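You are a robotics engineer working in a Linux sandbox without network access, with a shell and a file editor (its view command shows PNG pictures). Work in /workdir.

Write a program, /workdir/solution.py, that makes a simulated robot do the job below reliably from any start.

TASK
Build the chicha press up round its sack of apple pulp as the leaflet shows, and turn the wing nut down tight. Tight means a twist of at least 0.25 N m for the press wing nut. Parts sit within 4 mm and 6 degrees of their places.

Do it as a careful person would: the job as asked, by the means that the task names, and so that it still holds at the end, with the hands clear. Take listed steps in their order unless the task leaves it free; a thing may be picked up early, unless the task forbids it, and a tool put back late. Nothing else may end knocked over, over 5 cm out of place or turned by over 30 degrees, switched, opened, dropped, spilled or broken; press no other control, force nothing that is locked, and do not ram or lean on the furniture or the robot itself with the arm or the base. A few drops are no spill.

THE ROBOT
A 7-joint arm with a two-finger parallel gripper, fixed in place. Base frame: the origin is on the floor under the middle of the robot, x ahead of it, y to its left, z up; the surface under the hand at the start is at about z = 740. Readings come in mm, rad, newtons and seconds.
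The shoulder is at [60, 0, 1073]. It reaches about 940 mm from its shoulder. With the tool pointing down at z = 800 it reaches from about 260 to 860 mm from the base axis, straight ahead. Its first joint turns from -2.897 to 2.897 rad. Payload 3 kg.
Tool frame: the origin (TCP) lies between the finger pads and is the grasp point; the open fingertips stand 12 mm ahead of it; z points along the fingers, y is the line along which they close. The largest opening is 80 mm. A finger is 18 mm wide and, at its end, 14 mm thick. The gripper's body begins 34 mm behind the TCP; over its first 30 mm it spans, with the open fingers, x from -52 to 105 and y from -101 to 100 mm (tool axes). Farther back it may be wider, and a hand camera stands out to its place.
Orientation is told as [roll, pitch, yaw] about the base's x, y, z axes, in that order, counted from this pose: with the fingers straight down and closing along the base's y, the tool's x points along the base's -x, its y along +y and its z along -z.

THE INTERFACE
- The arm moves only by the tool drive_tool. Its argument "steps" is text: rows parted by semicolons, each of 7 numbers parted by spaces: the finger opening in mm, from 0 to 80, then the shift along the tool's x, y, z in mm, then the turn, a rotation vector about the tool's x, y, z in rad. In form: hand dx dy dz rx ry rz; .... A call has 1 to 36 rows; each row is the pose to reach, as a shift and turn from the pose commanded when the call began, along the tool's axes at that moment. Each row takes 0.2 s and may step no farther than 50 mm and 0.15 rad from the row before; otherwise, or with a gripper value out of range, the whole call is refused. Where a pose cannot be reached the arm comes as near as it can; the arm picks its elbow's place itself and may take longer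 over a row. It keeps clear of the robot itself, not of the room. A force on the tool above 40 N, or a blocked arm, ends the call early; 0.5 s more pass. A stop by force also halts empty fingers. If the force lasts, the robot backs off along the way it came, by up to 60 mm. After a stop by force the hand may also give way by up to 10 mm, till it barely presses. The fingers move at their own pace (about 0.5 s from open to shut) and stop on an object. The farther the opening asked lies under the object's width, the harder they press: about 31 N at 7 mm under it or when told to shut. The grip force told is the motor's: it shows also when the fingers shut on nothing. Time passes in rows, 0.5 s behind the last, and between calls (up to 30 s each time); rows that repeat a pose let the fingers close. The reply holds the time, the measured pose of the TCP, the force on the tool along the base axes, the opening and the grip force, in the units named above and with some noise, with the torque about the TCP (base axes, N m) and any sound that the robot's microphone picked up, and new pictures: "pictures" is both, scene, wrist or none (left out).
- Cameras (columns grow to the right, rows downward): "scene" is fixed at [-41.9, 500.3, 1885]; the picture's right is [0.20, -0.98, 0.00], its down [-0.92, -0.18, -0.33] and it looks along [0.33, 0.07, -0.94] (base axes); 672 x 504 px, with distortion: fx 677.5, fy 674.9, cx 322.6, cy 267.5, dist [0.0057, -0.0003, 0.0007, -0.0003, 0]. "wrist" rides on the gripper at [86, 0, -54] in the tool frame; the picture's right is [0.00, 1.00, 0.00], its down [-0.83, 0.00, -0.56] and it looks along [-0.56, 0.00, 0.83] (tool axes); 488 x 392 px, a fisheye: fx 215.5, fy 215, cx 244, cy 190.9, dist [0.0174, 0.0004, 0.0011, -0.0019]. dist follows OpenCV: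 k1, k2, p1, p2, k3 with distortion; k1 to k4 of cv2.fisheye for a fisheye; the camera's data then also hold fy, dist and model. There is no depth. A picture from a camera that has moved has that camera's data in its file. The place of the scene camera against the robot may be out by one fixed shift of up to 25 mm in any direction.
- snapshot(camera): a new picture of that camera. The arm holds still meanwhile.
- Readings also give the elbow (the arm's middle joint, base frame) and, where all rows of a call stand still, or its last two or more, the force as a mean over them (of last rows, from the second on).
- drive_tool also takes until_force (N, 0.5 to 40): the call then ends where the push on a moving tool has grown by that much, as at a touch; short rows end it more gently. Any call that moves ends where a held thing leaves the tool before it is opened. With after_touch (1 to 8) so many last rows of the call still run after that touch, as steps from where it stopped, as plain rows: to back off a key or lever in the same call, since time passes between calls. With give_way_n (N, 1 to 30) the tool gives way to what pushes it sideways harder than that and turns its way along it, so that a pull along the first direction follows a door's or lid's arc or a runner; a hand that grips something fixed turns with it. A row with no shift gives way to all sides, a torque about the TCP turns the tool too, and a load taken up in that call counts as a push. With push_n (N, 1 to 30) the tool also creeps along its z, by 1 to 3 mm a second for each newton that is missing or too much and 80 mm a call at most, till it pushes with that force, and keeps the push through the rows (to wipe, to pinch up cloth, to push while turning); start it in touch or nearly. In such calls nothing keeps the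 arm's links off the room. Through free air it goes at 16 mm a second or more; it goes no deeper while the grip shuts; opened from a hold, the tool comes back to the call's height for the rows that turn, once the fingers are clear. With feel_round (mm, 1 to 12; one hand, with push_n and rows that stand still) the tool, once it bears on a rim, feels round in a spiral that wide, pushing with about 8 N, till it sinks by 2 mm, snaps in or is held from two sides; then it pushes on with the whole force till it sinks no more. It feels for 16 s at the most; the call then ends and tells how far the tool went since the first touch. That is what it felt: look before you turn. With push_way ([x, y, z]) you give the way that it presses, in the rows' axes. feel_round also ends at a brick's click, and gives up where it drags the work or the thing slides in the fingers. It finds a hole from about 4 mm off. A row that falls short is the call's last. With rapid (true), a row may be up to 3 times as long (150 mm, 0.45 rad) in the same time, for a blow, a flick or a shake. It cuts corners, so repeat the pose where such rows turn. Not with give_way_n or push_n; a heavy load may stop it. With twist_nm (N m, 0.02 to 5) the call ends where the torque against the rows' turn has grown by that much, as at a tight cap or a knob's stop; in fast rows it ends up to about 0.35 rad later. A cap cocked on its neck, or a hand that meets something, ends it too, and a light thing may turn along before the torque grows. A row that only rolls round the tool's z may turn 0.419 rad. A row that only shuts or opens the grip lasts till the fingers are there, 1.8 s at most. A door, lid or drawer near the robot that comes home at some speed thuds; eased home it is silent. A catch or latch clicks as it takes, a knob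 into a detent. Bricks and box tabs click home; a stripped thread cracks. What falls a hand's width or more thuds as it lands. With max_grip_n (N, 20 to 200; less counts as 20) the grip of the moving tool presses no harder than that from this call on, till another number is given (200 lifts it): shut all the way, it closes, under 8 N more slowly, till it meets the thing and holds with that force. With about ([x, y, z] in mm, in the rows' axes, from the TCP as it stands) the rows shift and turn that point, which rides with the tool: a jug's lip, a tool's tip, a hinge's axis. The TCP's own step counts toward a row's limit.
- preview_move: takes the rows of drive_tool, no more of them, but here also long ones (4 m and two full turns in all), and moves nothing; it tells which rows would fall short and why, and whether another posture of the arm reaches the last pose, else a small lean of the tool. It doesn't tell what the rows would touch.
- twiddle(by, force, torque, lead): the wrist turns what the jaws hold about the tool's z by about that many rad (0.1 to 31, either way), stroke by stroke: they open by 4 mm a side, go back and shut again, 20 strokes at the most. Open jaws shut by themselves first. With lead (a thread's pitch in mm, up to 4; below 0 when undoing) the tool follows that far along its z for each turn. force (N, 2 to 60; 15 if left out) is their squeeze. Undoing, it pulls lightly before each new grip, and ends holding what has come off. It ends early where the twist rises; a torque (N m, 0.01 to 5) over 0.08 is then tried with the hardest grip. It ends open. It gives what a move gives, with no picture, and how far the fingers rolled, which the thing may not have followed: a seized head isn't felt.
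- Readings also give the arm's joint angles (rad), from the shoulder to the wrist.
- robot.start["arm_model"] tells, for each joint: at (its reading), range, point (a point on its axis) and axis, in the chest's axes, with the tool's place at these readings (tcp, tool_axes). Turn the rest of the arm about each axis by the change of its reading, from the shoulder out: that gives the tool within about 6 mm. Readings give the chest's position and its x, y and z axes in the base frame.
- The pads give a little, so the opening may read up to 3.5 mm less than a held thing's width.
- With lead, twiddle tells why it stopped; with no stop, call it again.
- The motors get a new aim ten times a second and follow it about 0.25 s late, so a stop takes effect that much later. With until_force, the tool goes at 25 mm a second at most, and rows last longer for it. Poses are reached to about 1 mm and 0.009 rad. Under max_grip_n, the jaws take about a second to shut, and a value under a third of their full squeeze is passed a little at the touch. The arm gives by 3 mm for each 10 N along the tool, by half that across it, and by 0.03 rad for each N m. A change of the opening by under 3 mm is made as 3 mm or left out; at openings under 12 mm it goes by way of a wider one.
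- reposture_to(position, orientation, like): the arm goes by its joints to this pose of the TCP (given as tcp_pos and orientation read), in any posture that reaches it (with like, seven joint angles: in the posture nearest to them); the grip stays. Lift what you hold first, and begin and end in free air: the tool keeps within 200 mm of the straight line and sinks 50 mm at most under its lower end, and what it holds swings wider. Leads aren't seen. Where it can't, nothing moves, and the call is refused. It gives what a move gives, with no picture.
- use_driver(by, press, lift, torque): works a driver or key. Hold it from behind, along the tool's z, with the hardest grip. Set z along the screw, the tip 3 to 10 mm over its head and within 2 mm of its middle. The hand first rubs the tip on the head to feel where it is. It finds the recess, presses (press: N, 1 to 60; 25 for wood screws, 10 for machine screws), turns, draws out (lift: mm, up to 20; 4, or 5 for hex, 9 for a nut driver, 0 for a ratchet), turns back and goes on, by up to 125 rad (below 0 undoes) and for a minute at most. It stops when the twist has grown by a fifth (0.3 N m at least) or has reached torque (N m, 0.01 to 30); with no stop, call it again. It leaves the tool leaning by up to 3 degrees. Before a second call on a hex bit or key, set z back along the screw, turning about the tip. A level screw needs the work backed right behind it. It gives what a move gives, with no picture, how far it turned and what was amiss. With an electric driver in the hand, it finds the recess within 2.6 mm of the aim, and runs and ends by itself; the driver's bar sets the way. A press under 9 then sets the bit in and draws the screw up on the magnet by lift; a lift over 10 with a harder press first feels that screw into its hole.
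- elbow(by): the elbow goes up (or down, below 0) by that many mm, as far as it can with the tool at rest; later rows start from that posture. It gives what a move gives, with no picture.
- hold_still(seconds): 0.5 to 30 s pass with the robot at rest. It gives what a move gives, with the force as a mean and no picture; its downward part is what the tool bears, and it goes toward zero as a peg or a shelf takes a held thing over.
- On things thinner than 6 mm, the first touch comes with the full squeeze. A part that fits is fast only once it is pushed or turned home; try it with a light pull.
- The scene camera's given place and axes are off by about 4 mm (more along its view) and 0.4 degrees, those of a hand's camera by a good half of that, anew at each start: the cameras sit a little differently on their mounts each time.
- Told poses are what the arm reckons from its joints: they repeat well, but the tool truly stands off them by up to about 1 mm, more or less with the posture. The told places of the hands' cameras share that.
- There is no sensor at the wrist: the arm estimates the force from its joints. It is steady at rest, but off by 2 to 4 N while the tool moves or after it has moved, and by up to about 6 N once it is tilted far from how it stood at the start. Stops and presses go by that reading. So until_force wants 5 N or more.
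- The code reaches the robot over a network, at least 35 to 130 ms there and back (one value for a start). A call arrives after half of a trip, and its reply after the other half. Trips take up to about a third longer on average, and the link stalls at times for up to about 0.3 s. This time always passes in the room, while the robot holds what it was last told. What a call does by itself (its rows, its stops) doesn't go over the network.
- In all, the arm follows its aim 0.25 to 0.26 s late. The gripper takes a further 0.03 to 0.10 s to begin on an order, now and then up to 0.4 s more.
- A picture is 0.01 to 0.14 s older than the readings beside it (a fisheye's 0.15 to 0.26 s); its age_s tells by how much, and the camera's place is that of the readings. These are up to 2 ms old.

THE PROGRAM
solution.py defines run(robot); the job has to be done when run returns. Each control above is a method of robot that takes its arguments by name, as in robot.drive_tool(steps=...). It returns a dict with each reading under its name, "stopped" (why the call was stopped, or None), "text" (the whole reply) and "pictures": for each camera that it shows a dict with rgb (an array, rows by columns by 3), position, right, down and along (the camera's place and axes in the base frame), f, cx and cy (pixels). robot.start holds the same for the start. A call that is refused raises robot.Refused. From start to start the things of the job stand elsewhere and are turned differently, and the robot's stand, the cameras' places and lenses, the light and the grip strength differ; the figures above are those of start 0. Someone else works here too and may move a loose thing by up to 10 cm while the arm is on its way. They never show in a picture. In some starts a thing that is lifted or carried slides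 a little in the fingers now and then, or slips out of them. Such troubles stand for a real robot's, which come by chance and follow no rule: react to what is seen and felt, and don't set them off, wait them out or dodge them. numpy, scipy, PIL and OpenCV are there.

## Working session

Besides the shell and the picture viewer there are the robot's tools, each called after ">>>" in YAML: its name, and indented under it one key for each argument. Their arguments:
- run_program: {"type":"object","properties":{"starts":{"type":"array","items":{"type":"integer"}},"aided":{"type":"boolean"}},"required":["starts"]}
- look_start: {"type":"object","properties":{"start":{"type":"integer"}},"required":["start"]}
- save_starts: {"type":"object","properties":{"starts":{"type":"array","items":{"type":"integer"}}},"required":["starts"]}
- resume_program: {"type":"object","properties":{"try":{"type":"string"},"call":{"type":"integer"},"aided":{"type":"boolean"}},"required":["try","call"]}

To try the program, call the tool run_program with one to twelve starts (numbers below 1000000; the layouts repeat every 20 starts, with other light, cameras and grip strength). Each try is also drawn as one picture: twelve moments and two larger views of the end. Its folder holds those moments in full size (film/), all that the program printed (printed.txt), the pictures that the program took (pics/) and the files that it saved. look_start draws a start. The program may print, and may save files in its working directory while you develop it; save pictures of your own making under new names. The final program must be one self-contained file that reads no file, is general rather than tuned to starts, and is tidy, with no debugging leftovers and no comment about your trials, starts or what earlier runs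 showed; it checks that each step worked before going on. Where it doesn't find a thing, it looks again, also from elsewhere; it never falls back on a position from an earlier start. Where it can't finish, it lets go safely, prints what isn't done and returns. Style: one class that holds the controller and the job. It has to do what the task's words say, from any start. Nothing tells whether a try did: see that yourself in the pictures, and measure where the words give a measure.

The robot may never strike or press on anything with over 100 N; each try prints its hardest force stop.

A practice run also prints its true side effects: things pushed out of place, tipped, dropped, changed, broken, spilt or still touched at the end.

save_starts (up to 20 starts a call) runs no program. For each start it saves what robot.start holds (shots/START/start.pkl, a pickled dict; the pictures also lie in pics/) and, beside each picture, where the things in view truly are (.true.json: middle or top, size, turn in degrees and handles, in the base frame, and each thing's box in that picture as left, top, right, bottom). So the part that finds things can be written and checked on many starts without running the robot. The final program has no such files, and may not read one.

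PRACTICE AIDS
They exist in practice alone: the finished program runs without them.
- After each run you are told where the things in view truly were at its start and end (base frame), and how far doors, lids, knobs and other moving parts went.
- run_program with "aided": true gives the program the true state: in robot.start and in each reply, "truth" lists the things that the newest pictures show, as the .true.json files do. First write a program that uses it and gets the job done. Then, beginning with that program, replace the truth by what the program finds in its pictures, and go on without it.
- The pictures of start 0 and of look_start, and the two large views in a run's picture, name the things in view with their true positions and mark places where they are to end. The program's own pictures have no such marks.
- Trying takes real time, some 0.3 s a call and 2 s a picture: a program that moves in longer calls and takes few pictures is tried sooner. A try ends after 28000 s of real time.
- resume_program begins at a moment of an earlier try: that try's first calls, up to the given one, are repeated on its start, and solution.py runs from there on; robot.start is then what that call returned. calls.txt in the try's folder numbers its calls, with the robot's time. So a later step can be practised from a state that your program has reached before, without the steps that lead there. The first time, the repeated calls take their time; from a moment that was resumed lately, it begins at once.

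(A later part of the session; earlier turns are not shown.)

```bash
cd /workdir && cat src/30_search.py src/45_survey.py
```

```text
    # ------------------------------------------------------------------ finding things

    def spot_press(self, views, cells):
        """The likeliest of these places for the red pan with its sack, and how well it fits."""
        cells = cells[self.colour_share(views, cells + SACK_TOP * Z, WOOD) > 0.3]
        if not len(cells):
            return 0.0, None
        ring = turn(np.outer(np.arange(16) * np.pi / 8, Z)) @ X
        pan, sack, beyond = (self.colour_share(views, cells[:, None] + radius * ring + height * Z, colour).mean(1)
                             for radius, height, colour in ((92, 62, RED), (36, SACK_TOP, WOOD), (118, 68, RED)))
        scores = (pan - beyond) * sack
        return scores.max(), cells[scores > scores.max() - 0.03].mean(0)

    def find_press(self, views, guess):
        score, origin = self.spot_press(views, self.grid(guess, 200, 6) + TABLE * Z)
        if score < 0.25:
            return None
        views = self.nearest_views(views, origin + SACK_TOP * Z, 8)
        press = self.thing('press', (np.eye(3), origin))
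        spins = turn(np.outer(np.radians(np.arange(0, 360, 1.5)), Z))
        feet = np.array([turn(a * Z) @ (r, y, h) for a, h in zip(np.radians([60, 180, 300, 0]), (6, 6, 6, 48))
                         for r in (112, 120) for y in (-8, 8)])
        for reaches in ((6, 4, 3), (3, 2, 1.5)):
            self.fit(press, views, FLAT * [1, 1, 0, 0, 0, 0], reaches)
            scores = self.rate_poses('press', spins, np.tile(press.pose[1], (len(spins), 1)), views, 600)
            scores += 0.3 * self.colour_share(views, feet @ spins.transpose(0, 2, 1) + press.pose[1], RED).mean(1)
            press.pose = spins[scores.argmax()], press.pose[1]
        self.fit(press, views, FLAT, (2, 1.5))
        return press if self.match(press, views).edges > 0.3 else None

    def loose_colour(self, views, colour, centre, radius, heights, step=5):
        """Points above the table that show a colour which no known thing accounts for."""
        cells = self.grid(centre, radius, step) + TABLE * Z
        found = []
        for height in heights:
            points = cells + height * Z
            points = points[self.colour_share(views, points, colour, fresh=True) > 0.65]
            if colour == BROWN:
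                points = points[self.colour_share(views, points + (110 - height) * Z, BROWN) < 0.6]
            found.append(points)
        return np.vstack(found)

    def colour_rating(self, kind, axes, origins, views):
        skin = self.shapes[kind].skin[:12]
        points = (skin[:, :3] - 2.5 * skin[:, 3:]) @ axes.transpose(0, 2, 1) + origins[:, None]
        return self.colour_share(views, points, self.shapes[kind].colour).mean(1)

    def resting_poses(self, kind, rest, views, centre, radius):
        """Many poses in which a thing might rest on the table in this way."""
        form = self.shapes[kind]
        heights = form.cloud @ rest[2]
        spins = turn(np.outer(np.arange(0, form.period if rest[2, 2] > 0.5 else 2 * np.pi, 9 / form.span), Z)) @ rest
        if form.colour is None:
            spins = turn(np.outer(np.radians(np.arange(-15, 16, 2.5)), Z)) @ self.press.pose[0]
            cells = self.grid(centre, radius, 9) + TABLE * Z
            cells = cells[(cells - self.press.pose[1]) @ self.press.pose[0][:, 0] < -100]
        elif form.colour == NEUTRAL:
            cells = self.grid(centre, radius, 4 + form.span // 60) + TABLE * Z
        else:
            cells = self.loose_colour(views, form.colour, centre, radius, [form.middle @ rest[2] - heights.min()])
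        origins = (cells[:, None] - spins @ form.middle).reshape(-1, 3)
        origins[:, 2] = TABLE - heights.min()
        return np.tile(spins, (len(cells), 1, 1)), origins

    def edge_votes(self, view, colour):
        """A picture that is 1 on edges beside this colour, 0 on the edges of known things, and -1 elsewhere."""
        soft = cv2.GaussianBlur((np.log(view.rgb + 12.0) * 80 - 195).astype(np.uint8), (0, 0), 0.7)
        edges = cv2.dilate(cv2.Canny(soft, 22, 44, L2gradient=True), cv2.getStructuringElement(cv2.MORPH_CROSS, (3, 3)))
        beside = cv2.dilate((view.colours == colour).astype(np.uint8), np.ones((5, 5)))
        known = view.blind.copy()
        for thing in self.things:
            points, pixels, normals, _ = self.visible_edges(view, thing)
            half = normals[:, ::-1] * [-1, 1] * 5 * view.focal[0] / np.linalg.norm(points - view.position, axis=1)[:, None]
            for start, end in zip(*np.rint([pixels - half, pixels + half]).astype(int).tolist()):
                cv2.line(known, start, end, 1, 3)
        return np.where(known, 0, np.where(edges * beside, 1, -1)).astype(np.int8)

    def loose_edges(self, views, colour, centre, radius):
        """Points and tangents of the edges in space that most views agree on, and no known thing accounts for."""
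        cells = self.grid(centre, radius, 2.5)
        over_press = cells[self.from_press(cells) < 140]
        points = np.vstack([(cells if height < 90 else over_press) + (TABLE + height) * Z
                            for height in np.arange(3, SPINDLE_TOP + 20, 2.5)]).astype(np.float32)
        votes, planes = np.zeros((len(views), len(points)), np.int8), []
        for view, vote in zip(views, votes):
            picture = self.edge_votes(view, colour)
            for batch in np.array_split(np.arange(len(points)), 20):
                index = self.pixel_index(view, self.project(view, points[batch]))
                vote[batch] = picture[index] * (np.linalg.norm(points[batch] - view.position, axis=1) < view.depth[index] + 2)
        kept = ((votes > 0).sum(0) >= 3) & (votes.sum(0) >= 2)
        points, votes = points[kept], votes[:, kept]
        for view, vote in zip(views, votes):
            pixels = self.project(view, points)
            flow = view.flow[self.pixel_index(view, pixels)].astype(float)
            angle = np.arctan2(flow[:, 1], flow[:, 0]) / 2
            ahead = self.rays(view, pixels + np.c_[-np.sin(angle), np.cos(angle)])
            planes.append(unit(np.cross(ahead, self.rays(view, pixels))) * (vote[:, None] > 0))
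        spreads, axes = np.linalg.eigh(np.einsum('vni,vnj->nij', planes, planes))
        kept = (spreads[:, 0] < 0.008 * ((votes > 0).sum(0) - 2)) & (spreads[:, 1] > 0.06)
        return np.repeat(np.hstack([points, axes[:, :, 0]])[kept], votes.sum(0)[kept] - 1, 0)

    def strewn_poses(self, kind, views, centre, radius):
        """Many poses of any turn that have one of a thing's edges on a loose edge in space."""
        form = self.shapes[kind]
        anchors = self.loose_edges(views, form.colour, centre, radius)
        count = 40000 if len(anchors) else 0
        anchors, edges = self.random.choice(anchors, count), self.random.choice(form.edges[form.edges[:, 12] == 0], count)
        along = anchors[:, 3:] * self.random.choice((-1, 1), (count, 1))
        across = unit(np.cross(along, self.random.normal(size=(count, 3))))
        own = np.stack([edges[:, 3:6], edges[:, 6:9], np.cross(edges[:, 3:6], edges[:, 6:9])], 1)
        axes = np.stack([along, across, np.cross(along, across)], 2) @ own
        origins = anchors[:, :3] - np.einsum('nij,nj->ni', axes, edges[:, :3])
        above = (axes[:, 2] @ form.skin[:60, :3].T).min(1) + origins[:, 2] > TABLE - 4
        return axes[above], origins[above]

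    def improve(self, kind, axes, origins, views, slack, count):
        """Breeds the best of many poses; gives the best distinct ones."""
        form = self.shapes[kind]
        coloured = form.colour not in (None, NEUTRAL)

        def rate(samples):
            scores = self.rate_poses(kind, axes, origins, views, samples)
            return scores + 0.5 * self.colour_rating(kind, axes, origins, views) if coloured else scores

        def distinct(scores, number):
            marks = np.hstack([origins + axes @ form.middle, abs(axes[:, :, form.long_axis]) * 0.6 * form.span])
            chosen, scores = [], scores.copy()
            while len(chosen) < number and np.isfinite(scores.max()):
                chosen.append(scores.argmax())
                scores[np.linalg.norm(marks - marks[chosen[-1]], axis=1) < 12] = -np.inf
            return chosen

        first = self.colour_rating(kind, axes, origins, views) if coloured and not slack.all() else rate(14)
        best = np.argsort(-first)[:2500]
        axes, origins = axes[best], origins[best]
        scores = rate(36)
        mask = (slack > 0) * np.repeat([1, 1.5 / form.span], 3)
        rounds = ((4, 50), (3, 35), (2.5, 25), (2, 20), (1.5, 15)) if slack.all() else ((2.5, 25), (1.5, 17))
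        for spread, number in rounds:
            best = distinct(scores, number + 2 * count)
            noise = self.random.normal(size=(len(best), 24, 6)) * mask
            if slack.all():
                lengthwise = self.random.normal(size=(len(best), 8, 2, 1)) * [[4], [0.15]]
                noise[:, -8:] = 0.2 * noise[:, -8:] + (lengthwise * axes[best][:, None, None, :, form.long_axis]).reshape(-1, 8, 6)
            noise[:, 0] = 0
            axes = turn(spread * noise[..., 3:].reshape(-1, 3)) @ np.repeat(axes[best], 24, 0)
            origins = (origins[best][:, None] + spread * noise[..., :3]).reshape(-1, 3)
            scores = rate(60)
        return [(axes[k], origins[k]) for k in distinct(scores, 2 * count + 3)]

    def overlaps(self, thing):
        """Whether a thing would lie inside another or in the table."""
        points = thing.shape.skin[:200, :3] @ thing.pose[0].T + thing.pose[1]
        inside = points[:, 2] < TABLE - 4
        for other in self.things:
            if other is not thing and np.linalg.norm(other.pose[1] - thing.pose[1]) < other.shape.size + thing.shape.size:
                local = (points - other.pose[1]) @ other.pose[0]
                inside |= np.min([gap_to(s, local) for s in other.shape.solids], 0) < (1 if other.kind == thing.kind else -2)
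        return inside.mean() > 0.12

    def shows_through(self, thing, views):
        """How plainly the edges of known things show where this one, if it were real, would hide them."""
        total = weight = 0.0
        for view, other in itertools.product(views, self.things):
            points, pixels, normals, weights = self.visible_edges(view, other)
            total += (weights * self.hidden(view, points, [thing])) @ self.edge_match(view, pixels, normals)
            weight += weights @ self.hidden(view, points, [thing])
        return total / (weight + 8)

    def rating(self, thing, views):
        """How sure it is that a thing is where it is thought to be: above 0.4 where it is."""
        match = self.match(thing, views)
        return match.edges * (min(1, match.colour / 0.7) if thing.shape.colour is not None else 1)

    def finds(self, kind, views, centre, radius, rest):
        """Things of a kind that seem to rest in this way, or to lie anyhow where rest is None."""
        slack = FREE if rest is None else FLAT
        axes, origins = (self.strewn_poses(kind, views, centre, radius) if rest is None else
                         self.resting_poses(kind, rest, views, centre, radius))
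        for pose in self.improve(kind, axes, origins, views, slack, self.missing(kind)) if len(axes) else ():
            thing = self.thing(kind, pose)
            near = self.nearest_views(views, self.middle(thing), 6)
            if near and not self.overlaps(thing):
                self.fit(thing, near, slack, (3, 2, 1.5))
                if self.rating(thing, near) > 0.25:
                    self.refit(thing, near)
                    thing.score = self.rating(thing, near)
                    yield thing

    def search(self, kind, views, centre, radius, rests, guesses=(), sure=0.4):
        """Adds the missing things of a kind that show in one of these rests, or as guessed; the surest come first."""
        if not self.missing(kind):
            return
        self.shade(views)
        finds = [thing for rest in rests for thing in self.finds(kind, views, centre, radius, rest)]
        for thing in sorted(finds + [t for t in guesses if t.kind == kind], key=lambda thing: -thing.score):
            near = self.nearest_views(views, self.middle(thing), 6)
            if self.missing(kind) and thing.score * self.exposure(thing, near) > sure and self.is_real(thing, near):
                self.things.append(thing)
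                if not self.lies_flat(thing):
                    thing.score = self.hunt(thing, near, FREE)

    def exposure(self, thing, views):
        """1 where enough of a thing's edges are in view to trust its rating, down to 0 where none are."""
        return min(1, self.match(thing, views).amount / (0.9 * len(thing.shape.edges)))

    def is_real(self, thing, views):
        """Whether a thing has room, rests on something, and hides what lies behind it."""
        gap = min(self.clearance(thing.shape, thing.pose, self.cloud([thing])), self.points_on(thing)[:, 2].min() - TABLE)
        return gap < 7 and not self.overlaps(thing) and self.shows_through(thing, views) < thing.score - 0.12

    def refit(self, thing, views):
        """Fits a thing with all its freedoms; one that rests flat on the table is kept flat."""
        if thing.kind in ('leaflet', 'rack'):
            return self.fit(thing, views, FLAT, (3, 2, 1.5))
        starts, tries = [thing.pose], []
        if thing.kind == 'stave':
            starts.append(shifted(thing.pose, 11 * Z))
        if thing.shape.mirror:
            starts.append(compose(thing.pose, (turn(np.pi * Y), 2 * thing.shape.mirror * Z)))
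        for pose in starts:
            thing.pose = pose
            self.fit(thing, views, FREE, (3, 2, 1.5))
            self.lay_down(thing, views)
            doubt = 0.04 * self.overturned(thing) + 0.2 * self.overlaps(thing)
            tries.append((self.rating(thing, views) - doubt, -len(tries), thing.pose))
        thing.pose = max(tries)[2]

    def lay_down(self, thing, views):
        """Sets a thing flat on the table where it nearly is so."""
        axes, origin = thing.pose
        up = np.round(axes[2]) * (abs(axes[2]) > np.cos(0.08))
        bottom = (thing.shape.cloud @ up).min()
        if up.any() and abs(self.middle(thing)[2] - thing.shape.middle @ up + bottom - TABLE) < 4.5:
            thing.pose = turn(np.cross(axes @ up, Z)) @ axes, np.r_[origin[:2], TABLE - bottom]
            self.fit(thing, views, FLAT, (2, 1.5))

    @staticmethod
    def middle(thing):
        return thing.pose[0] @ thing.shape.middle + thing.pose[1]

    def missing(self, kind):
        return max(0, STOCK[kind] - sum(t.kind == kind for t in self.things))

    # ------------------------------------------------------------------ looking round

    def vantage(self, point, spin, height=LOOKOUT):
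        """A tool pose with a point in the camera's view, at this height above the table or as near it as there is room."""
        facing, cloud = turn((heading(point - self.shoulder) + spin) * Z), self.cloud()
        for level in TABLE + np.r_[np.arange(height, LOOKOUT, 25), LOOKOUT]:
            ahead = self.lens[1][0] - 0.45 * (level - self.lens[1][2] - point[2])
            pose = facing @ DOWN, np.r_[point[:2], level] + ahead * facing[:, 0]
            pose = self.within_reach(self.to_polar(pose, -spin), 300, 670)
            if min(self.room(pose, 80, cloud)) > 20:
                break
        return pose

    def visit(self, poses):
        """Views from these poses, or from as near to them as the arm gets."""
        views = []
        for pose in poses:
            with contextlib.suppress(Trouble):
                self.travel(pose, 80)
            views.append(self.look())
        return views

    def circle(self, point, count, height=LOOKOUT):
        """Views of a point from all sides."""
        spins = np.linspace(-1.6, 3.1, count) + self.random.uniform(-0.2, 0.2)
        return self.visit([self.vantage(point, spin, height) for spin in (spins if self.joints[6] > -0.8 else spins[::-1])])

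    def locate_press(self):
        """Finds the press, and gives the views that show it."""
        pictures = self.robot.start['pictures']
        views = [self.make_view(pictures['wrist'], self.tool), self.make_view(pictures['scene'])]
        self.balance_white(views[:1], self.tool[1])
        cells = self.grid(self.shoulder, 900, 10) + TABLE * Z
        hints = sorted((self.spot_press([view], cells) for view in views), key=lambda hint: -hint[0])
        ring = [np.r_[self.shoulder[:2], TABLE] + turn(azimuth * Z) @ X * 500 for azimuth in (0, 0.7, 1.4, -0.7, -1.4)]
        for point in [point for score, point in hints if score > 0] + ring:
            views = self.visit([self.vantage(point, 0)])
            self.balance_white(views, point)
            score, point = self.spot_press(views, self.grid(point, 400, 8) + TABLE * Z)
            if score > 0.25:
                views += self.circle(point + 80 * Z, 6)
                self.balance_white(views, point)
                self.press = self.find_press(views, point)
                if self.press:
                    self.things.append(self.press)
                    return views
        raise Failure('the press was not found')

    def round_press(self):
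        """Points just above the table, on a way round the press."""
        spots = [(-120, 230), (-120, 430), (130, 430), (150, 230), (190, 0), (150, -230), (130, -430), (-120, -430), (-120, -230)]
        return np.c_[spots, np.full(len(spots), 30)] @ self.press.pose[0].T + self.press.pose[1]

    def tour(self, twist):
        return self.visit([self.vantage(point, twist * (-1) ** k) for k, point in enumerate(self.round_press())])

    def take_stock(self, views):
        """Finds what lies on the table, with a closer look wherever these views leave doubt."""
        self.review(views)
        for upright, kind in itertools.product((True, False), STOCK):
            rests = self.shapes[kind].rests
            self.search(kind, views, self.press.pose[1], 600, rests[:1] if upright else rests[1:])
        for thing in [t for t in self.loose_parts() if t.score < 0.6 or not self.lies_flat(t) or self.overturned(t)]:
            if thing.doubtful and self.knows(thing):
                self.inspect(self.middle(thing))
        for point in [*self.unexplained(views), *self.random.permutation(self.round_press())[:3]]:
            if any(self.missing(kind) for kind in self.grasps):
                self.inspect(point, 170)
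        self.seen_on_table += [self.middle(t)[:2] for t in self.things if t.kind != 'leaflet']

    def inspect(self, point, radius=130):
        """Takes a close look at a place, and settles what lies there."""
        def is_near(thing):
            return np.linalg.norm((self.middle(thing) - point)[:2]) < 65
        views, guesses = self.circle(point, 4, 150), []
        for thing in filter(is_near, self.loose_parts()):
            self.refit(thing, views)
            thing.score, thing.doubtful = self.rating(thing, views), False
            if thing.score < 0.65 and self.from_press(self.middle(thing)) > 100:
                guesses.append(thing)
                self.forget(thing)
        self.review(views)
        known = len(self.things)
        for _, kind in itertools.product(range(2), self.grasps):
            self.search(kind, views, point, radius, [*self.shapes[kind].rests, None], guesses, 0.48)
        for thing in self.things[known:]:
            thing.doubtful = not is_near(thing)

    def unexplained(self, views):
        """The middles of the largest patches that have the colour of a missing part."""
        self.shade(views)
        colours = {self.shapes[kind].colour for kind in self.grasps if self.missing(kind)} - {NEUTRAL}
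        points = np.vstack([np.zeros((0, 3))] + [self.loose_colour(views, colour, self.press.pose[1], 600, (8, 20, 40), 8)
                                                 for colour in colours])
        points = points[self.from_edge(points) > -30]
        patches = []
        while len(points) and len(patches) < 4:
            members = max(cKDTree(points).query_ball_point(points, 45), key=len)
            if len(members) < 8:
                break
            patches.append(points[members].mean(0))
            points = points[np.linalg.norm(points - patches[-1], axis=1) > 90]
        return patches

    def from_edge(self, points):
        """How far points lie inside the work area."""
        return (WORK_AREA - abs((points - self.press.pose[1]) @ self.press.pose[0])[..., :2]).min(-1)

    def review(self, views):
        """Forgets the loose parts that these views show to be gone; gives where they were."""
        gone = []
        for thing in self.loose_parts():
            near = [v for v in self.nearest_views(views, self.middle(thing), 4)
                    if np.linalg.norm(v.position - self.middle(thing)) < 450]
            if near and self.is_gone(thing, near):
                gone.append(self.middle(thing))
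                self.forget(thing)
        return gone

    def is_gone(self, thing, views):
        if self.match(thing, views).amount < 0.15 * len(thing.shape.edges) or self.rating(thing, views) > 0.25:
            return False
        trial = self.thing(thing.kind, thing.pose)
        self.things, things = [t for t in self.things if t is not thing], self.things
        self.fit(trial, views, FLAT / 4, (3, 2))
        gone, self.things = self.rating(trial, views) < 0.25, things
        return gone

    def knows(self, thing):
        return any(t is thing for t in self.things)

    def forget(self, thing):
        self.things = [t for t in self.things if t is not thing]

    def loose_parts(self, kind=None):
        return [t for t in self.things if t.kind in ([kind] if kind else self.grasps)
                and not t.place and not (self.held and t is self.held.part)]

    @staticmethod
    def overturned(thing):
        return bool(thing.shape.mirror) and thing.pose[0][2, 2] < 0

    def lies_flat(self, thing):
        heights = thing.shape.cloud @ thing.pose[0][2] + thing.pose[1][2]
        return abs(thing.pose[0][2]).max() > 0.9999 and abs(heights.min() - TABLE) < 0.5
```

```bash
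cd /workdir && cat src/40_plan.py
```

```text
    # ------------------------------------------------------------------ planning

    def lay_out(self):
        """Where the parts go, in the leaflet's order."""
        def place(kind, angle, at, outward, way, leeway, drops=(0,)):
            facing = self.press.pose[0] @ turn(angle * Z)
            return Place(kind, [(facing, self.press.pose[1] + facing @ at)], way, leeway, facing @ outward, drops)
        halves = -np.pi / 2, np.pi / 2
        wings = heading(self.press.pose[1] - self.shoulder) - heading(self.press.pose[0][:, 0]) + 1.2
        return [
            *(place('stave', k * np.pi / 5 + np.pi / 2, (0, -POCKET_RADIUS, POCKET_FLOOR + STAVE_LENGTH / 2), -Y,
                    [(4, 125), (0, 28)], 18, (0, *np.arange(7, 16, 1.2))) for k in (-2, -3, -4, 5, 4, -1, 0, 1, 2, 3)),
            place('hoop', 0, (0, 0, HOOP_SEAT), X, [(0, 25)], 11, (1, 3, 6, 8)),
            *(place('plate', a, (0, 0, SACK_TOP), Y, [(8, 60), (1, 52)], 6) for a in halves),
            *(place('block', a, (21, 0, NOTCH_FLOOR + 22.5), X, [(6, 20), (0, 15)], 3.5) for a in halves),
            place('washer', 0, (0, 0, WASHER_TOP - 6), X, [(0, SPINDLE_TOP - WASHER_TOP + 19)], 20),
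            place('nut', wings, (0, 0, THREAD_START), X, [(0, 19)], 4)]

    def reach_table(self, kind, options, poses, levelling=0.0):
        """The tool poses of these grasps on a part in these poses, with a first cost for each.

        With levelling, the hand is held more level by that angle, and the part turns as the fingers shut.
        """
        symmetry = self.grasps[kind][1]
        part_axes = np.concatenate([axes @ symmetry for axes, _ in poses])
        part_origins = np.repeat([origin for _, origin in poses], len(symmetry), 0)
        axes = part_axes @ np.array([g.pose[0] for g in options])[:, None]
        points = np.einsum('sij,gj->gsi', part_axes, [g.pose[1] for g in options]) + part_origins
        if levelling:
            slopes = np.clip(np.arcsin(0.999 * axes[..., 2, 1:2]), -levelling, levelling)
            axes = turn((slopes * unit(np.cross(Z, axes[..., 1]))).reshape(-1, 3)).reshape(axes.shape) @ axes
        tilt = np.arccos(np.clip(-axes[..., 2, 2], -1, 1))
        usable = (tilt < 1.15) & (abs(axes[..., 2, 1]) < 0.8)
        lowest = points[..., 2] + TIP * axes[..., 2, 2] - 9 * abs(axes[..., 2, 0]) - TABLE
        body = (axes[usable][:, 2] @ corners(hand_solids(0)[6:]).T).min(1) + points[usable][:, 2] + 2 - TABLE
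        lowest[usable] = np.minimum(lowest[usable], body)
        usable &= lowest > -15
        costs = np.full(tilt.shape, np.inf)
        costs[usable] = 4 * tilt[usable] ** 2 + np.max([self.posture(axes[usable], points[usable] + rise * Z).strain
                                                        for rise in (0, 80)], 0)
        return Record(axes=axes, points=points, costs=costs, lowest=lowest, options=options,
                      part_axes=part_axes, part_origins=part_origins)

    @staticmethod
    def above(pose, rise):
        """A tool pose raised, at first along the steepest way that open fingers come off a part."""
        closing = pose[0][:, 1]
        return shifted(pose, min(rise, 28) * unit(Z - closing[2] * closing) + max(rise - 28, 0) * Z)

    def tightness(self, pose, opening, cloud, ease=0.0):
        """The cost of the gaps that the hand keeps at a pose and on its way up from there."""
        cloud = cloud[((cloud - pose[1]) ** 2 @ (1, 1, 1) < 420 ** 2) & (cloud[:, 2] > pose[1][2] - 100)]
        least = np.inf
        for rises in ((0,), (12, 28, 50, 80)):
            swept = np.vstack([cloud + pose[1] - self.above(pose, rise)[1] for rise in rises])
            least = np.minimum(least, self.room(pose, opening, swept))
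            if least[0] < 0.75 - ease or least[1] < 2 - ease:
                return np.inf
        fingers, hand = least
        return 0.4 * max(0, 4 - fingers) + 3 * max(0, 0.75 - fingers) + 0.3 * (max(0, 9 - hand) + max(0, 5.5 - hand))

    def blindness(self, tool, part, pose):
        """The share of a part, in this pose, that other things hide from the hand camera."""
        points = part.shape.skin[:16, :3] @ pose[0].T + pose[1]
        camera = Record(position=compose(tool, self.lens)[1])
        return self.hidden(camera, points, [t for t in self.things if t is not part]).mean()

    def wariness(self, tool):
        """The cost of a tool pose near those at which something went wrong."""
        return 4 * sum(np.linalg.norm(at - tool[1]) < 40 and (axes * tool[0]).sum() > 2.97 for axes, at in self.mishaps)

    def best_stance(self, part, table, index, cloud, spreads, drops, limit, ease=0.0):
        """The cheapest way to have the hand at one grasp of a part: tool pose, part pose, opening and drop."""
        best, width = Record(cost=np.inf), table.options[index].width
        for k in np.argsort(table.costs[index]):
            tool, pose = (table.axes[index, k], table.points[index, k]), (table.part_axes[k], table.part_origins[k])
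            if table.costs[index, k] >= min(best.cost, limit):
                break
            if table.lowest[index, k] + max(drops) < 1.5 - ease:
                continue
            least = table.costs[index, k] + self.wariness(tool)
            least += 8 * self.blindness(shifted(tool, 25 * Z), part, shifted(pose, 25 * Z)) ** 2
            for rank, opening in enumerate(np.minimum(np.add(width, spreads), 80)):
                for drop in drops[::-1]:
                    cost = least + 0.8 * rank + 0.02 * drop ** 2
                    if cost < min(best.cost, limit):
                        cost += self.tightness(shifted(tool, drop * Z), opening, cloud, ease)
                    if cost < min(best.cost, limit):
                        best = Record(cost=cost, tool=tool, part=pose, opening=opening, drop=drop)
                    if cost == np.inf:
                        break
        return best

    def plans(self, part, places, levelling=0.0):
        """The cheapest way to take a part to each of these places in turn, where there is one."""
        grips = self.grasps[part.kind][0]
        pick, others = self.reach_table(part.kind, grips, [part.pose], levelling), self.cloud([part])
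        everything = np.vstack([others, self.points_on(part) - Z])
        costs, starts = np.array([g.cost for g in grips]) + pick.costs.min(1), {}
        for place in places:
            indices, best, limit = np.flatnonzero(costs < place.limit), None, place.limit
            if not len(indices):
                continue
            put = self.reach_table(part.kind, [grips[k] for k in indices], place.poses)
            for bound, row, k in sorted(zip(costs[indices] + put.costs.min(1), itertools.count(), indices)):
                if bound >= limit:
                    break
                if k not in starts:
                    starts[k] = self.best_stance(part, pick, k, everything, (26, 18) if levelling else (13, 7), (0,), 2 * AWKWARD)
                    costs[k] = grips[k].cost + starts[k].cost
                end = self.best_stance(part, put, row, others, place.spreads, place.drops, limit - costs[k])
                if costs[k] + end.cost < limit:
                    limit = costs[k] + end.cost
                    best = Record(part=part, place=place, grasp=grips[k], start=starts[k], end=end, cost=limit)
            if best:
                yield best

    def stance_with_held(self, place):
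        """How to have the held part at a place, as it now sits in the fingers; None where that can't be done."""
        part, grasp = self.held.part, Record(pose=inverse(self.held.pose), width=self.held.width)
        table = self.reach_table(part.kind, [grasp], place.poses)
        end = self.best_stance(part, table, 0, self.cloud(), place.spreads, place.drops, 2 * AWKWARD, 1.5)
        return end if np.isfinite(end.cost) else None

    def points_on(self, thing):
        return thing.shape.cloud @ thing.pose[0].T + thing.pose[1]

    def from_press(self, points):
        return np.linalg.norm((points - self.press.pose[1])[..., :2], axis=-1)

    def lying_on(self, part):
        """The loose parts that lie on this one or over it."""
        found = []
        for other in self.loose_parts():
            if other is not part and np.linalg.norm(other.pose[1] - part.pose[1]) < 200:
                local = (self.points_on(other)[:, None] - np.outer(np.arange(8, 60, 6), Z) - part.pose[1]) @ part.pose[0]
                if min(gap_to(s, local).min() for s in part.shape.solids) < -1.4 and self.middle(other)[2] > self.middle(part)[2]:
                    found.append(other)
        return found

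    def comfort(self, points, cloud):
        """How good points on the table are for taking a part there: clear of tall things and in easy reach."""
        tall = cKDTree(cloud[cloud[:, 2] > TABLE + 60, :2]).query(points[..., :2])[0]
        radius = np.linalg.norm(points[..., :2] - self.shoulder[:2], axis=-1)
        return 0.5 * np.minimum(tall, 190) - 0.4 * np.maximum(abs(radius - 525) - 60, 0)

    def open_spots(self, part):
        """A few points on the table, among those seen to bear things, where a part can be taken with ease."""
        hull = cv2.convexHull(np.array(self.seen_on_table, np.float32))
        cells = self.grid(self.press.pose[1], 600, 20)
        cells = cells[[cv2.pointPolygonTest(hull, (x, y), True) > 10 for x, y, _ in cells]]
        cloud = self.cloud([part])
        room = cKDTree(cloud[:, :2]).query(cells[:, :2])[0] - part.shape.span
        merit = (2 * np.minimum(room, 40) + self.comfort(cells, cloud)
                 - 0.03 * np.linalg.norm(cells[:, :2] - part.pose[1][:2], axis=1))
        spots = []
        while len(spots) < 3 and np.isfinite(merit).any():
            spots.append(cells[merit.argmax()])
            merit[(np.linalg.norm(cells - spots[-1], axis=1) < 110) | (room < 10)] = -np.inf
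        return spots

    @staticmethod
    def on_table(part, spot, turns):
        """Poses of a part, turned in these ways, that touch the table with its middle over a spot."""
        return [(axes, np.r_[(spot - axes @ part.shape.middle)[:2], TABLE - (part.shape.cloud @ axes[2]).min()]) for axes in turns]

    def stands(self, part):
        """Whether a part is the right way up."""
        return (part.pose[0] @ self.grasps[part.kind][1])[:, 2, 2].max() > 0.95

    def parkings(self, part, place, rests=None):
        """Ways to set a part down in the open, those first from which it is easiest to bring to its place."""
        now = abs(part.pose[0][2]).argmax()
        rests = sorted(rests or part.shape.rests, key=lambda rest: (rest[2, 2] < 0.5, abs(rest[2]).argmax() == now))
        for rest, spot in itertools.product(rests, self.open_spots(part)):
            spin = heading(spot - self.shoulder)
            if rest[2, 2] > 0.5:
                spin += heading(place.poses[0][0][:, 0]) - heading(place.poses[0][1] - self.shoulder)
            else:
                spin -= heading(rest[:, part.shape.long_axis])
            for spins in ([spin], spin + np.arange(1, 12) * np.pi / 6):
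                poses = self.on_table(part, spot, turn(np.outer(spins, Z)) @ rest)
                yield Place(part.kind, poses, [(0, 15)], 4, limit=2 * AWKWARD)

    def tippings(self, part, tilts=(20, 40, 55, 70, 90, 120, 150, 180)):
        """Ways to set a part down tilted, so that it tips over by itself; the most upright ones come first."""
        spins, spots = turn(np.outer(np.arange(8) * np.pi / 4, Z)), self.open_spots(part)[:2]
        ways = [X] if part.kind in ('hoop', 'washer') else [X, Y, -X, -Y]
        for tilt, spot in itertools.product(np.radians(tilts), spots):
            poses = self.on_table(part, spot, np.concatenate([spins @ turn(tilt * way) for way in ways]))
            yield Place(part.kind, poses, [(0, 25)], 20, spreads=(45, 25, 10), limit=2.5 * AWKWARD, tilted=True)

    def helps(self, part, pose, place):
        """Whether a part in this pose would be out of the way, fit to go to its place, or at least to be stood up."""
        if part.kind != place.kind:
            return True
        before, part.pose = part.pose, pose
        stands = () if self.stands(part) else self.parkings(part, place, part.shape.rests[:1])
        found = any(self.plans(part, itertools.chain([place], stands)))
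        part.pose = before
        return found

    def moves(self, parts, place):
        """Plans that bring one of these parts to a place, then those that bring one to where it is easier to take."""
        for part in parts:
            if part.kind == place.kind:
                yield from self.plans(part, [place])
        for levelling, part in itertools.product((0, 0.35), parts):
            for plan in self.plans(part, self.parkings(part, place), levelling):
                if self.helps(part, plan.end.part, place):
                    yield plan
        for tilts in ((20, 40, 55, 70), (90, 120, 150, 180)):
            for part, levelling in itertools.product(parts, (0, 0.35)):
                yield from self.plans(part, self.tippings(part, tilts), levelling)

    def pushes(self, part):
        """For each direction in which a part can slide, the shift that frees it most; the best come first."""
        others, centre, found = self.cloud([part]), self.middle(part), []
        least = min(6, self.clearance(part.shape, part.pose, others) - 1.5)
        for direction in turn(np.outer(np.arange(24) * np.pi / 12, Z)) @ X:
            shifts = np.array(list(itertools.takewhile(
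                lambda shift: self.clearance(part.shape, shifted(part.pose, shift), others) > least
                and self.from_edge(centre + shift) > min(60, self.from_edge(centre)),
                np.outer(np.arange(10, 111, 10), direction))))[3:]
            if len(shifts):
                gains = 2 * self.comfort(centre + shifts, others) + 0.25 * shifts @ direction
                gains += 15 * abs(direction @ part.pose[0][:, part.shape.long_axis]) ** 8
                found.append((-gains.max(), len(found), shifts[gains.argmax()]))
        return [shift for _, _, shift in sorted(found)]

    def shove_for(self, part, shift):
        """Where the shut fingers start and end to push a part so far; None where there is no room for them."""
        others, body, centre, direction = self.cloud([part]), self.points_on(part), self.middle(part), unit(shift)
        bottom, backs, best = body[:, 2].min(), np.outer(np.arange(0, 130, 5), direction), Record(cost=9)
        leans = [0 * X] + [tilt * turn(k * np.pi / 4 * Z) @ X for tilt in (0.4, 0.6, 0.8) for k in range(8)]
        for lean, quarter, high in itertools.product(leans, range(4), (0, 1)):
            axes = turn(lean) @ turn((heading(direction) + quarter * np.pi / 2) * Z) @ DOWN
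            tip = centre[2] if high else bottom + np.clip(0.3 * (centre[2] - bottom), 3, 10)
            point = np.r_[centre[:2], tip + 9 * abs(axes[2, 0]) + 14.5 * abs(axes[2, 1])] - TIP * axes[:, 2]
            cost = lean @ lean + 3 * high + self.posture(axes, point + shift - backs[10]).strain
            if cost >= best.cost:
                continue
            local = (body[::3] + backs[:, None] - point) @ axes
            gaps = np.min([gap_to(s, local).min(1) for s in hand_solids(0)[:7]], 0)
            start = axes, point - backs[np.flatnonzero(np.r_[True, gaps[1:-1] < 7])[-1] + 1]
            end = shifted(start, shift + 8 * direction)
            cost += self.wariness(start) + max(self.posture(*start).strain, self.posture(*self.above(start, 80)).strain)
            if cost < best.cost:
                cost += self.tightness(start, 0, np.vstack([others, body]), -2)
            if cost < best.cost:
                cost += self.tightness(end, 0, others, -2)
            if cost < best.cost and min(min(self.room((axes, p), 0, others)) for p in between(start[1], end[1], 20)) > 3:
                best = Record(cost=cost, part=part, start=start, end=end, shift=shift)
        return best if best.cost < 9 else None

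    def plan_shove(self, part, place):
        """The push that frees a part, or else the one that gives it most room; or None."""
        shoves = list(itertools.islice(filter(None, (self.shove_for(part, shift) for shift in self.pushes(part))), 6))
        helpful = (shove for shove in shoves if self.helps(part, shifted(part.pose, shove.shift), place))
        return next(itertools.chain(helpful, shoves), None)
```

```bash
cd /workdir && cat src/50_job.py
```

```text
    # ------------------------------------------------------------------ handling parts

    def track(self, part, views):
        """Refits a part that is about to be taken."""
        before = part.pose
        self.fit(part, views, FLAT if self.lies_flat(part) else FREE / 2, (5, 3, 2, 1.5))
        if self.rating(part, views[-1:]) < 0.3 or np.linalg.norm(part.pose[1] - before[1]) > 6:
            self.forget(part)
            raise Trouble(f'the {part.kind} is not where it was')

    def pick(self, plan):
        part, grip, views = plan.part, compose(inverse(plan.start.part), plan.start.tool), []
        part.pose = plan.start.part
        self.travel(self.above(plan.start.tool, 80), plan.start.opening)
        for rise in (28, 0):
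            views.append(self.look())
            self.track(part, views)
            goal = self.above(compose(part.pose, grip), rise)
            touched = self.drive([goal, goal], 5, until_force=7)
            if touched and (rise or np.linalg.norm(self.tool[1] - goal[1]) > 2.5):
                raise Trouble(f'the fingers met something on their way to the {part.kind}')
        if not touched:
            self.settle(goal)
        self.grip(part, inverse(plan.grasp.pose), plan.grasp.width)
        aside = self.way_out(goal)
        self.carry([shifted(self.above(goal, rise), aside) for rise in ((4, 28, 50) if aside.any() else (28, 50))], 14)
        self.check_hold()

    def way_out(self, pose):
        """The shift that draws the held part out from under whatever is over it."""
        cloud = self.cloud()

        def gap(shift):
            return min(self.free_gap(shifted(self.above(pose, rise), shift), cloud) for rise in range(4, 80, 8))
        if gap(0 * X) > -1.5:
            return 0 * X
        shifts = [0 * X] + [length * turn(k * np.pi / 4 * Z) @ X for length in (15, 30, 45) for k in range(8)]
        return max(shifts, key=lambda shift: min(gap(shift), 3) - 0.03 * np.linalg.norm(shift))

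    def grip(self, part, pose, width):
        """Shuts the fingers on a part that has this pose in the tool's frame."""
        before = self.asked
        self.set_opening(0)
        if not -5 < self.opening - width < 4:
            self.set_opening(before)
            raise Trouble(f'the fingers did not close on the {part.kind}')
        self.held = Record(part=part, pose=pose, width=width)

    def let_go(self, opening, rise=50):
        self.held = None
        self.set_opening(opening)
        self.drive([self.above(self.tool, 28), self.above(self.tool, rise)], 14)

    def carry(self, poses, pace, **limits):
        if self.drive(poses, pace, **limits):
            raise Trouble(f'the {self.held.part.kind} did not get through ({self.reply["stopped"]})')

    def still_holds(self):
        return self.opening > self.held.width - 6

    def check_hold(self):
        """Finds how the held part sits in the fingers."""
        if not self.still_holds():
            raise Trouble(f'the {self.held.part.kind} slipped out of the fingers')
        part, views = self.held.part, [self.look()]
        starts, tries = [part.pose, part.pose, *self.swung_poses(part, views)], []
        for k, pose in enumerate(starts):
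            part.pose = pose
            self.fit(part, views, IN_HAND, (14, 10, 7, 5, 3, 2, 1.5) if k == 1 else (4, 3, 2, 1.5), self.tool)
            tries.append((self.match(part, views).edges - (0, 0.05, 0.17)[min(k, 2)], -k, part.pose))
        edges, _, part.pose = max(tries)
        if edges < 0.33:
            self.hunt(part, views, IN_HAND * (2, 1, 2, 1, 3, 1), self.tool)
        self.held.pose = compose(inverse(self.tool), part.pose)

    def swung_poses(self, part, views):
        """The likeliest poses of a held part that has slid down and swung round between the pads."""
        (_, closing, along), pads = self.tool[0].T, self.tool[1] + 6 * self.tool[0][:, 2]
        down = unit(closing[2] * closing - Z + 0.01 * along)
        poses = [compose((turn(angle * closing), pads), shifted(part.pose, slide * down - pads))
                 for angle in np.linspace(-1.3, 1.3, 53) for slide in (0, 3, 6, 9)]
        scores = self.rate_poses(part.kind, *map(np.array, zip(*poses)), views, 150)
        return [poses[k] for k in np.argsort(-scores)[:4]]

    def tool_for(self, place, end, offset, rise, aside=0):
        """The tool's pose that has the held part so far out from its place, and so far above it."""
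        return compose(shifted(end.part, offset * np.array(place.outward) + rise * Z + aside), inverse(self.held.pose))

    def insert(self, place, end):
        """Brings the held part down into a place, feeling round for the way in where it sticks."""
        part = self.held.part
        self.travel(self.tool_for(place, end, *place.way[0]))
        self.check_hold()
        if len(place.way) > 1:
            self.carry([self.tool_for(place, end, *step) for step in place.way + place.way[-1:]], 5, until_force=8)
            self.check_hold()
        offset, start = place.way[-1]
        for aside in [0, *(turn(k * 2.4 * Z) @ place.outward * (1.2 + 0.25 * k) for k in range(8))]:
            self.settle(self.tool_for(place, end, offset, start, aside))
            self.drive([self.tool_for(place, end, offset, end.drop or -4, aside)] * 2, 2.5, until_force=7)
            rise = part.pose[1][2] - end.part[1][2]
            if rise < place.leeway:
                return
            start = rise + 3
            self.carry([shifted(self.tool, 3 * Z)], 5)
            self.check_hold()
        raise Trouble(f'the {part.kind} sticks {rise:.0f} mm above its place')

    def put(self, place):
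        """Puts the held part in a place; tells whether its hold allowed that."""
        end = self.stance_with_held(place)
        if end is None:
            return False
        part = self.held.part
        self.insert(place, end)
        if place is self.places[-1]:
            self.turn_nut()
        else:
            part.pose = end.part
        self.let_go(end.opening)
        if place.tilted:
            self.find_again(part)
        return True

    def find_again(self, part, shift=0):
        """Takes the hand off a part that has been set moving, and sees how it has come to rest."""
        self.back_off()
        self.forget(part)
        self.inspect(self.middle(part) + shift, 150)

    def set_aside(self, place):
        """Sets the held part down in the open."""
        part = self.held.part
        if not any(map(self.put, itertools.chain(self.parkings(part, place), self.tippings(part)))):
            raise Trouble(f'there is no way to set the {part.kind} down')

    def shove(self, plan):
        """Pushes a part that the fingers can't get round out into the open."""
        self.travel(self.above(plan.start, 80), 0)
        self.track(plan.part, [self.look()])
        if self.drive([self.above(plan.start, 28), plan.start], 5, until_force=7):
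            raise Trouble(f'the fingers met something beside the {plan.part.kind}')
        if self.drive([plan.end], 5, until_force=10):
            self.mishaps.append(plan.start)
        self.drive([shifted(self.tool, -6 * unit(plan.shift))], 5)
        self.find_again(plan.part, plan.shift)

    def back_off(self):
        self.drive([self.above(self.tool, 28), self.above(self.tool, np.clip(TABLE + LOOKOUT - self.tool[1][2], 28, 110))], 14)

    # ------------------------------------------------------------------ checking seats

    def seat_of(self, part, place):
        """The pose in which a part would sit in a place, turned most like it is now."""
        axes, origin = place.poses[0]
        options = axes @ self.grasps[part.kind][1]
        axes = options[(options * part.pose[0]).sum((1, 2)).argmax()]
        if part.kind in ('hoop', 'washer', 'nut'):
            axes = turn((heading(part.pose[0][:, 0]) - heading(axes[:, 0])) * Z) @ axes
        return axes, origin

    def misfit(self, part, place):
        """How far a part is from its seat in a place, as a share of the 4 mm and 6 degrees that are allowed."""
        axes, origin = self.seat_of(part, place)
        return max(np.linalg.norm(self.middle(part) - axes @ part.shape.middle - origin) / 4,
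                   np.linalg.norm(turn_vector(part.pose[0] @ axes.T)) / np.radians(6))

    def shows(self, part, views):
        return self.exposure(part, views) > 0.17

    def seems_seated(self, part, views, tolerance):
        seat = part.pose
        self.fit(part, views, FREE / 2, (5, 3, 2, 1.5))
        seated = self.match(part, views).edges > 0.33 and self.misfit(part, part.place) < tolerance
        part.pose = seat
        return seated

    def unseated(self, views, tolerance):
        """The parts that show to be out of their places. Staves can't leave theirs once the hoop is on."""
        parts = [part for part in self.things if part.place]
        if any(part.kind == 'hoop' for part in parts):
            parts = [part for part in parts if part.kind != 'stave']
        return [part for part in parts if self.shows(part, views) and not self.seems_seated(part, views, tolerance)]

    def press_views(self):
        return self.circle(self.press.pose[1] + SACK_TOP * Z, 5, 255)

    def examine(self, places, views):
        """Looks on the press for the parts that are missing, first in these places."""
        guesses = [self.thing(place.kind, place.poses[0]) for place in places if self.missing(place.kind)]
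        for part in guesses:
            part.score = self.hunt(part, views, FREE)
            if part.score > 0.33 and self.place_of(part) and self.is_real(part, views):
                self.things.append(part)
        for _, kind in itertools.product(range(2), self.grasps):
            self.search(kind, views, self.press.pose[1], 140, [None], guesses)
        for part in filter(self.place_of, self.loose_parts()):
            part.place = self.place_of(part)
            part.pose = self.seat_of(part, part.place)

    def place_of(self, part):
        return next((place for place in self.open_places() if place.kind == part.kind and self.misfit(part, place) < 0.8), None)

    def survey_press(self):
        """Settles by close views which parts sit in their places, and what else lies on the press."""
        views = self.press_views()
        for part in self.loose_parts():
            if self.from_press(self.middle(part)) < 100:
                self.forget(part)
        self.examine(self.open_places()[:1], views)
        for part in self.unseated(views, 0.8):
            self.forget(part)
            self.examine([part.place], views)

    def check_seats(self, newest):
        """Makes sure that the newest part, and those of its kind before it, sit where they were put."""
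        views, count = [self.look()], len(self.open_places())
        shown = [part for part in self.things if part.place and part.kind == newest.kind and self.shows(part, views)]
        if not any(part is newest for part in shown) or not all(self.seems_seated(part, views, 0.65) for part in shown):
            self.survey_press()
        if len(self.open_places()) > count:
            raise Trouble(f'a {self.open_places()[0].kind} does not sit in its place')

    def centre_hoop(self, hoop):
        """Nudges the hoop, with the back of a finger, to the middle of the play that the staves leave it."""
        seat = hoop.pose
        for _ in range(3):
            self.fit(hoop, self.press_views(), FLAT / 3, (5, 3, 2, 1.5))
            error, hoop.pose = hoop.pose[1] - seat[1], seat
            if np.linalg.norm(error) < 1.8:
                return
            out, cloud = unit(error), self.cloud()
            point = seat[1] + (77.5 + 14.5 + 40) * out + (5 + TIP) * Z
            starts = [(turn((heading(out) + side) * Z) @ DOWN, point + error + 8 * out) for side in (-np.pi / 2, np.pi / 2)]
            start = min(starts, key=lambda pose: self.posture(*pose).strain + self.tightness(pose, 80, cloud))
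            self.travel(self.above(start, 40), 80)
            if not self.drive([start, start], 5, until_force=7):
                self.drive([(start[0], point)] * 2, 2, until_force=12)
            self.drive([start, self.above(start, 40)], 10)

    # ------------------------------------------------------------------ the wing nut

    def spin_round(self, angle, step, **limits):
        """Turns the tool clockwise round the spindle, so far in each row; tells whether it was stopped."""
        axes, arm = self.tool[0], (self.tool[1] - self.press.pose[1]) * (1, 1, 0)
        angles = np.linspace(0, angle, int(np.ceil(abs(angle) / step)) + 1)[1:37]
        return self.send([np.r_[(turn(-a * Z) @ arm - arm) @ axes, -a * axes[2]] for a in angles], **limits)

    def turn_nut(self):
        """Turns the held nut, with a light push, as far as the wrist goes; tells whether it met resistance."""
        return self.spin_round(max(self.roll_range[1] - 1.05 - self.joints[6], 0.5), 0.12, push_n=6, twist_nm=0.3)

    def find_wings(self, nut):
        """Finds how the nut is turned and how high it sits; tells by how much that turn is not the expected one."""
        views, expected = [self.look()], heading(nut.pose[0][:, 0])
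        origin = np.r_[self.press.pose[1][:2], nut.pose[1][2]]
        tries = []
        for angle in expected + np.linspace(-np.pi / 2, np.pi / 2, 49):
            nut.pose = turn(angle * Z), origin
            tries.append((self.rating(nut, views), angle))
        nut.pose = turn(max(tries)[1] * Z), origin
        self.fit(nut, views, np.array([0, 0, 2, 0, 0, 0.2]))
        if self.match(nut, views).edges < 0.3:
            raise Trouble('the wing nut does not show on the spindle')
        return abs(wrap(heading(nut.pose[0][:, 0]) - expected))

    def straddle(self, nut, opening, lead):
        """Lowers the fingers on both sides of the hub, turned so far toward the wings, with the wrist wound back."""
        azimuth = heading(nut.pose[1] - self.shoulder)
        pose = turn((azimuth + (heading(nut.pose[0][:, 0]) - lead - azimuth) % np.pi) * Z) @ DOWN, nut.pose[1] + 18 * Z
        self.travel(shifted(pose, 30 * Z), opening)
        if self.drive([pose, pose], 6, until_force=7):
            raise Trouble('the fingers met the wings of the nut')
        self.settle(pose)

    def run_down(self, nut):
        """Gives the nut a stroke by its hub, which slips in the fingers before it can be overdone."""
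        self.straddle(nut, 50, 0)
        self.grip(nut, compose(inverse(self.tool), nut.pose), 36)
        resisted = self.turn_nut()
        self.let_go(50, 36)
        return resisted

    def push_wings(self, nut):
        """Pushes the wings round with open fingers, in small steps; tells whether the nut took the full twist."""
        self.straddle(nut, 70, 0.95)
        idle, twists = self.reply['wrist_torque'][2], [0.0, 0.0]
        while min(twists[-2:]) < TWIST and len(twists) < 40 and self.joints[6] < self.roll_range[1] - 0.5:
            self.spin_round(0.04, 0.02)
            twists.append(self.reply['wrist_torque'][2] - idle)
        self.spin_round(-0.15, 0.04)
        self.let_go(70, 36)
        return min(twists[-2:]) >= TWIST

    def tighten(self, nut):
        """Runs the nut down onto the washer and turns it tight."""
        resisted = False
        for _ in range(40):
            try:
                resisted = self.find_wings(nut) > 0.3 or resisted
                if not resisted or nut.pose[1][2] > TABLE + WASHER_TOP + 7:
                    resisted = self.run_down(nut)
                elif self.push_wings(nut):
                    return
                else:
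                    resisted = False
            except Trouble as trouble:
                print(f'Trying again: {trouble}.')
                self.let_go(max(self.asked, 50))
                self.travel(self.vantage(nut.pose[1], self.random.uniform(-1, 2.5), 270))
        raise Failure('the wing nut does not get tight')

    # ------------------------------------------------------------------ the job

    def open_places(self):
        return [place for place in self.places if not any(thing.place is place for thing in self.things)]

    def look_for(self, kind):
        """Searches table and press for what is missing of a kind: once, or from ever new sides if there is no other."""
        for _ in range(1 if self.loose_parts(kind) else 4):
            if self.missing(kind):
                self.take_stock(self.tour(self.random.uniform(-1.5, 1.5)))
            if self.missing(kind):
                self.survey_press()
        if self.missing(kind) and not self.loose_parts(kind):
            raise Failure(f'a {kind} is nowhere to be found')

    def candidates(self, place):
        """The parts to move next: those in the way on the press, else those of the place's kind."""
        def rank(part):
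            return not self.stands(part), self.from_press(self.middle(part))
        parts = sorted(self.loose_parts(place.kind), key=rank)
        strays = [part for part in self.loose_parts() if (self.from_press(self.points_on(part)) < 78).any()]
        return strays or [part for part in parts if not self.lying_on(part)] or [
            other for part in parts for other in self.lying_on(part)]

    def neighbours(self, parts):
        """The other loose parts near these, the nearest first."""
        def distance(other):
            return min(np.linalg.norm(self.middle(other) - self.middle(part)) for part in parts)
        return sorted((other for other in self.loose_parts() if 0 < distance(other) < 170), key=distance)

    def attempt(self, place):
        """Brings a part to a place, or at least to where it is easier to take."""
        self.rest_arm()
        self.look_for(place.kind)
        if place not in self.open_places()[:1]:
            return
        parts = self.candidates(place)
        plan = next(self.moves(parts, place), None)
        if plan is None:
            shove = next(filter(None, (self.plan_shove(part, place) for part in parts)), None)
            if shove:
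                return self.shove(shove)
            plan = next(self.moves(self.neighbours(parts), place), None)
        if plan is None:
            raise Trouble(f'the {parts[0].kind} can be neither taken nor pushed free')
        self.pick(plan)
        if not self.put(plan.place):
            self.set_aside(place)
        elif plan.place is place:
            plan.part.place = place
            self.check_seats(plan.part)

    def recover(self, place):
        """After a mishap, gets the hand free and empty, and takes stock again."""
        point = np.r_[self.tool[1][:2], TABLE + 30]
        self.mishaps.append(self.tool)
        if self.held and not self.still_holds():
            self.forget(self.held.part)
            self.held = None
        self.back_off()
        if self.held:
            self.set_aside(place)
        self.rest_arm()
        if self.from_press(point) < 170:
            self.survey_press()
        self.inspect(point, 220)

    def rest_arm(self):
        """Brings the elbow back up, high above the table, where it has drifted aside."""
        joints = self.posture(*self.tool).joints
        if abs((self.reply['elbow'] - self.shoulder) @ turn(joints[0] * Z) @ Y) < 60:
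            return
        self.travel(self.vantage(self.tool[1], np.clip(self.to_polar(self.tool, self.joints[6])[5], -1.5, 3)))
        with contextlib.suppress(self.robot.Refused):
            self.note(self.robot.reposture_to(position=self.reply['tcp_pos'], orientation=self.reply['orientation'],
                                              like=self.posture(*self.tool).joints.tolist()))

    def assemble(self, last):
        """Fills the places in their order, whatever comes in between, up to a part of this kind; gives that part."""
        upset = False
        while not any(part.place and part.kind == last for part in self.things):
            place = self.open_places()[0]
            if place.tries == 25:
                raise Failure(f'a {place.kind} could not be put in its place')
            place.limit = AWKWARD + (0 if place.kind == 'nut' else 2 * place.tries)
            place.tries += 1
            try:
                (self.recover if upset else self.attempt)(place)
                upset = False
            except (Trouble, self.robot.Refused) as trouble:
                print(f'Trying again: {trouble}.')
                upset = True
        return next(part for part in self.things if part.kind == last)

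    def withdraw(self):
        """Sets down what is still held, and takes the hand clear."""
        if self.held and self.still_holds():
            with contextlib.suppress(Trouble):
                self.back_off()
                self.set_aside(self.open_places()[0])
        if self.held:
            self.drive([shifted(self.tool, (TABLE - self.tool[1][2]) * Z)], 5, until_force=7)
            self.let_go(self.opening + 10)
        if self.tool[1][2] < TABLE + LOOKOUT - 5:
            self.back_off()

    def build(self):
        try:
            views = self.locate_press() + self.tour(0.5)
            self.calibrate(views)
            self.take_stock(views)
            self.places = self.lay_out()
            hoop = self.assemble('hoop')
            with contextlib.suppress(Trouble):
                self.centre_hoop(hoop)
            self.tighten(self.assemble('nut'))
        except (Failure, Trouble, self.robot.Refused) as trouble:
            left = ', '.join(place.kind for place in self.open_places()) if self.places else 'all'
            print(f'Giving up: {trouble}.\nNot done: the wing nut is not tight. Parts not in place: {left or "none"}.')
        else:
            print('The press is built and its wing nut is tight.')
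            for kind in {part.kind for part in self.unseated(self.press_views(), 1)} - {'nut'}:
                print(f'Not sure: a {kind} seems to have left its place.')
        self.withdraw()


def run(robot):
    PressBuilder(robot).build()
```

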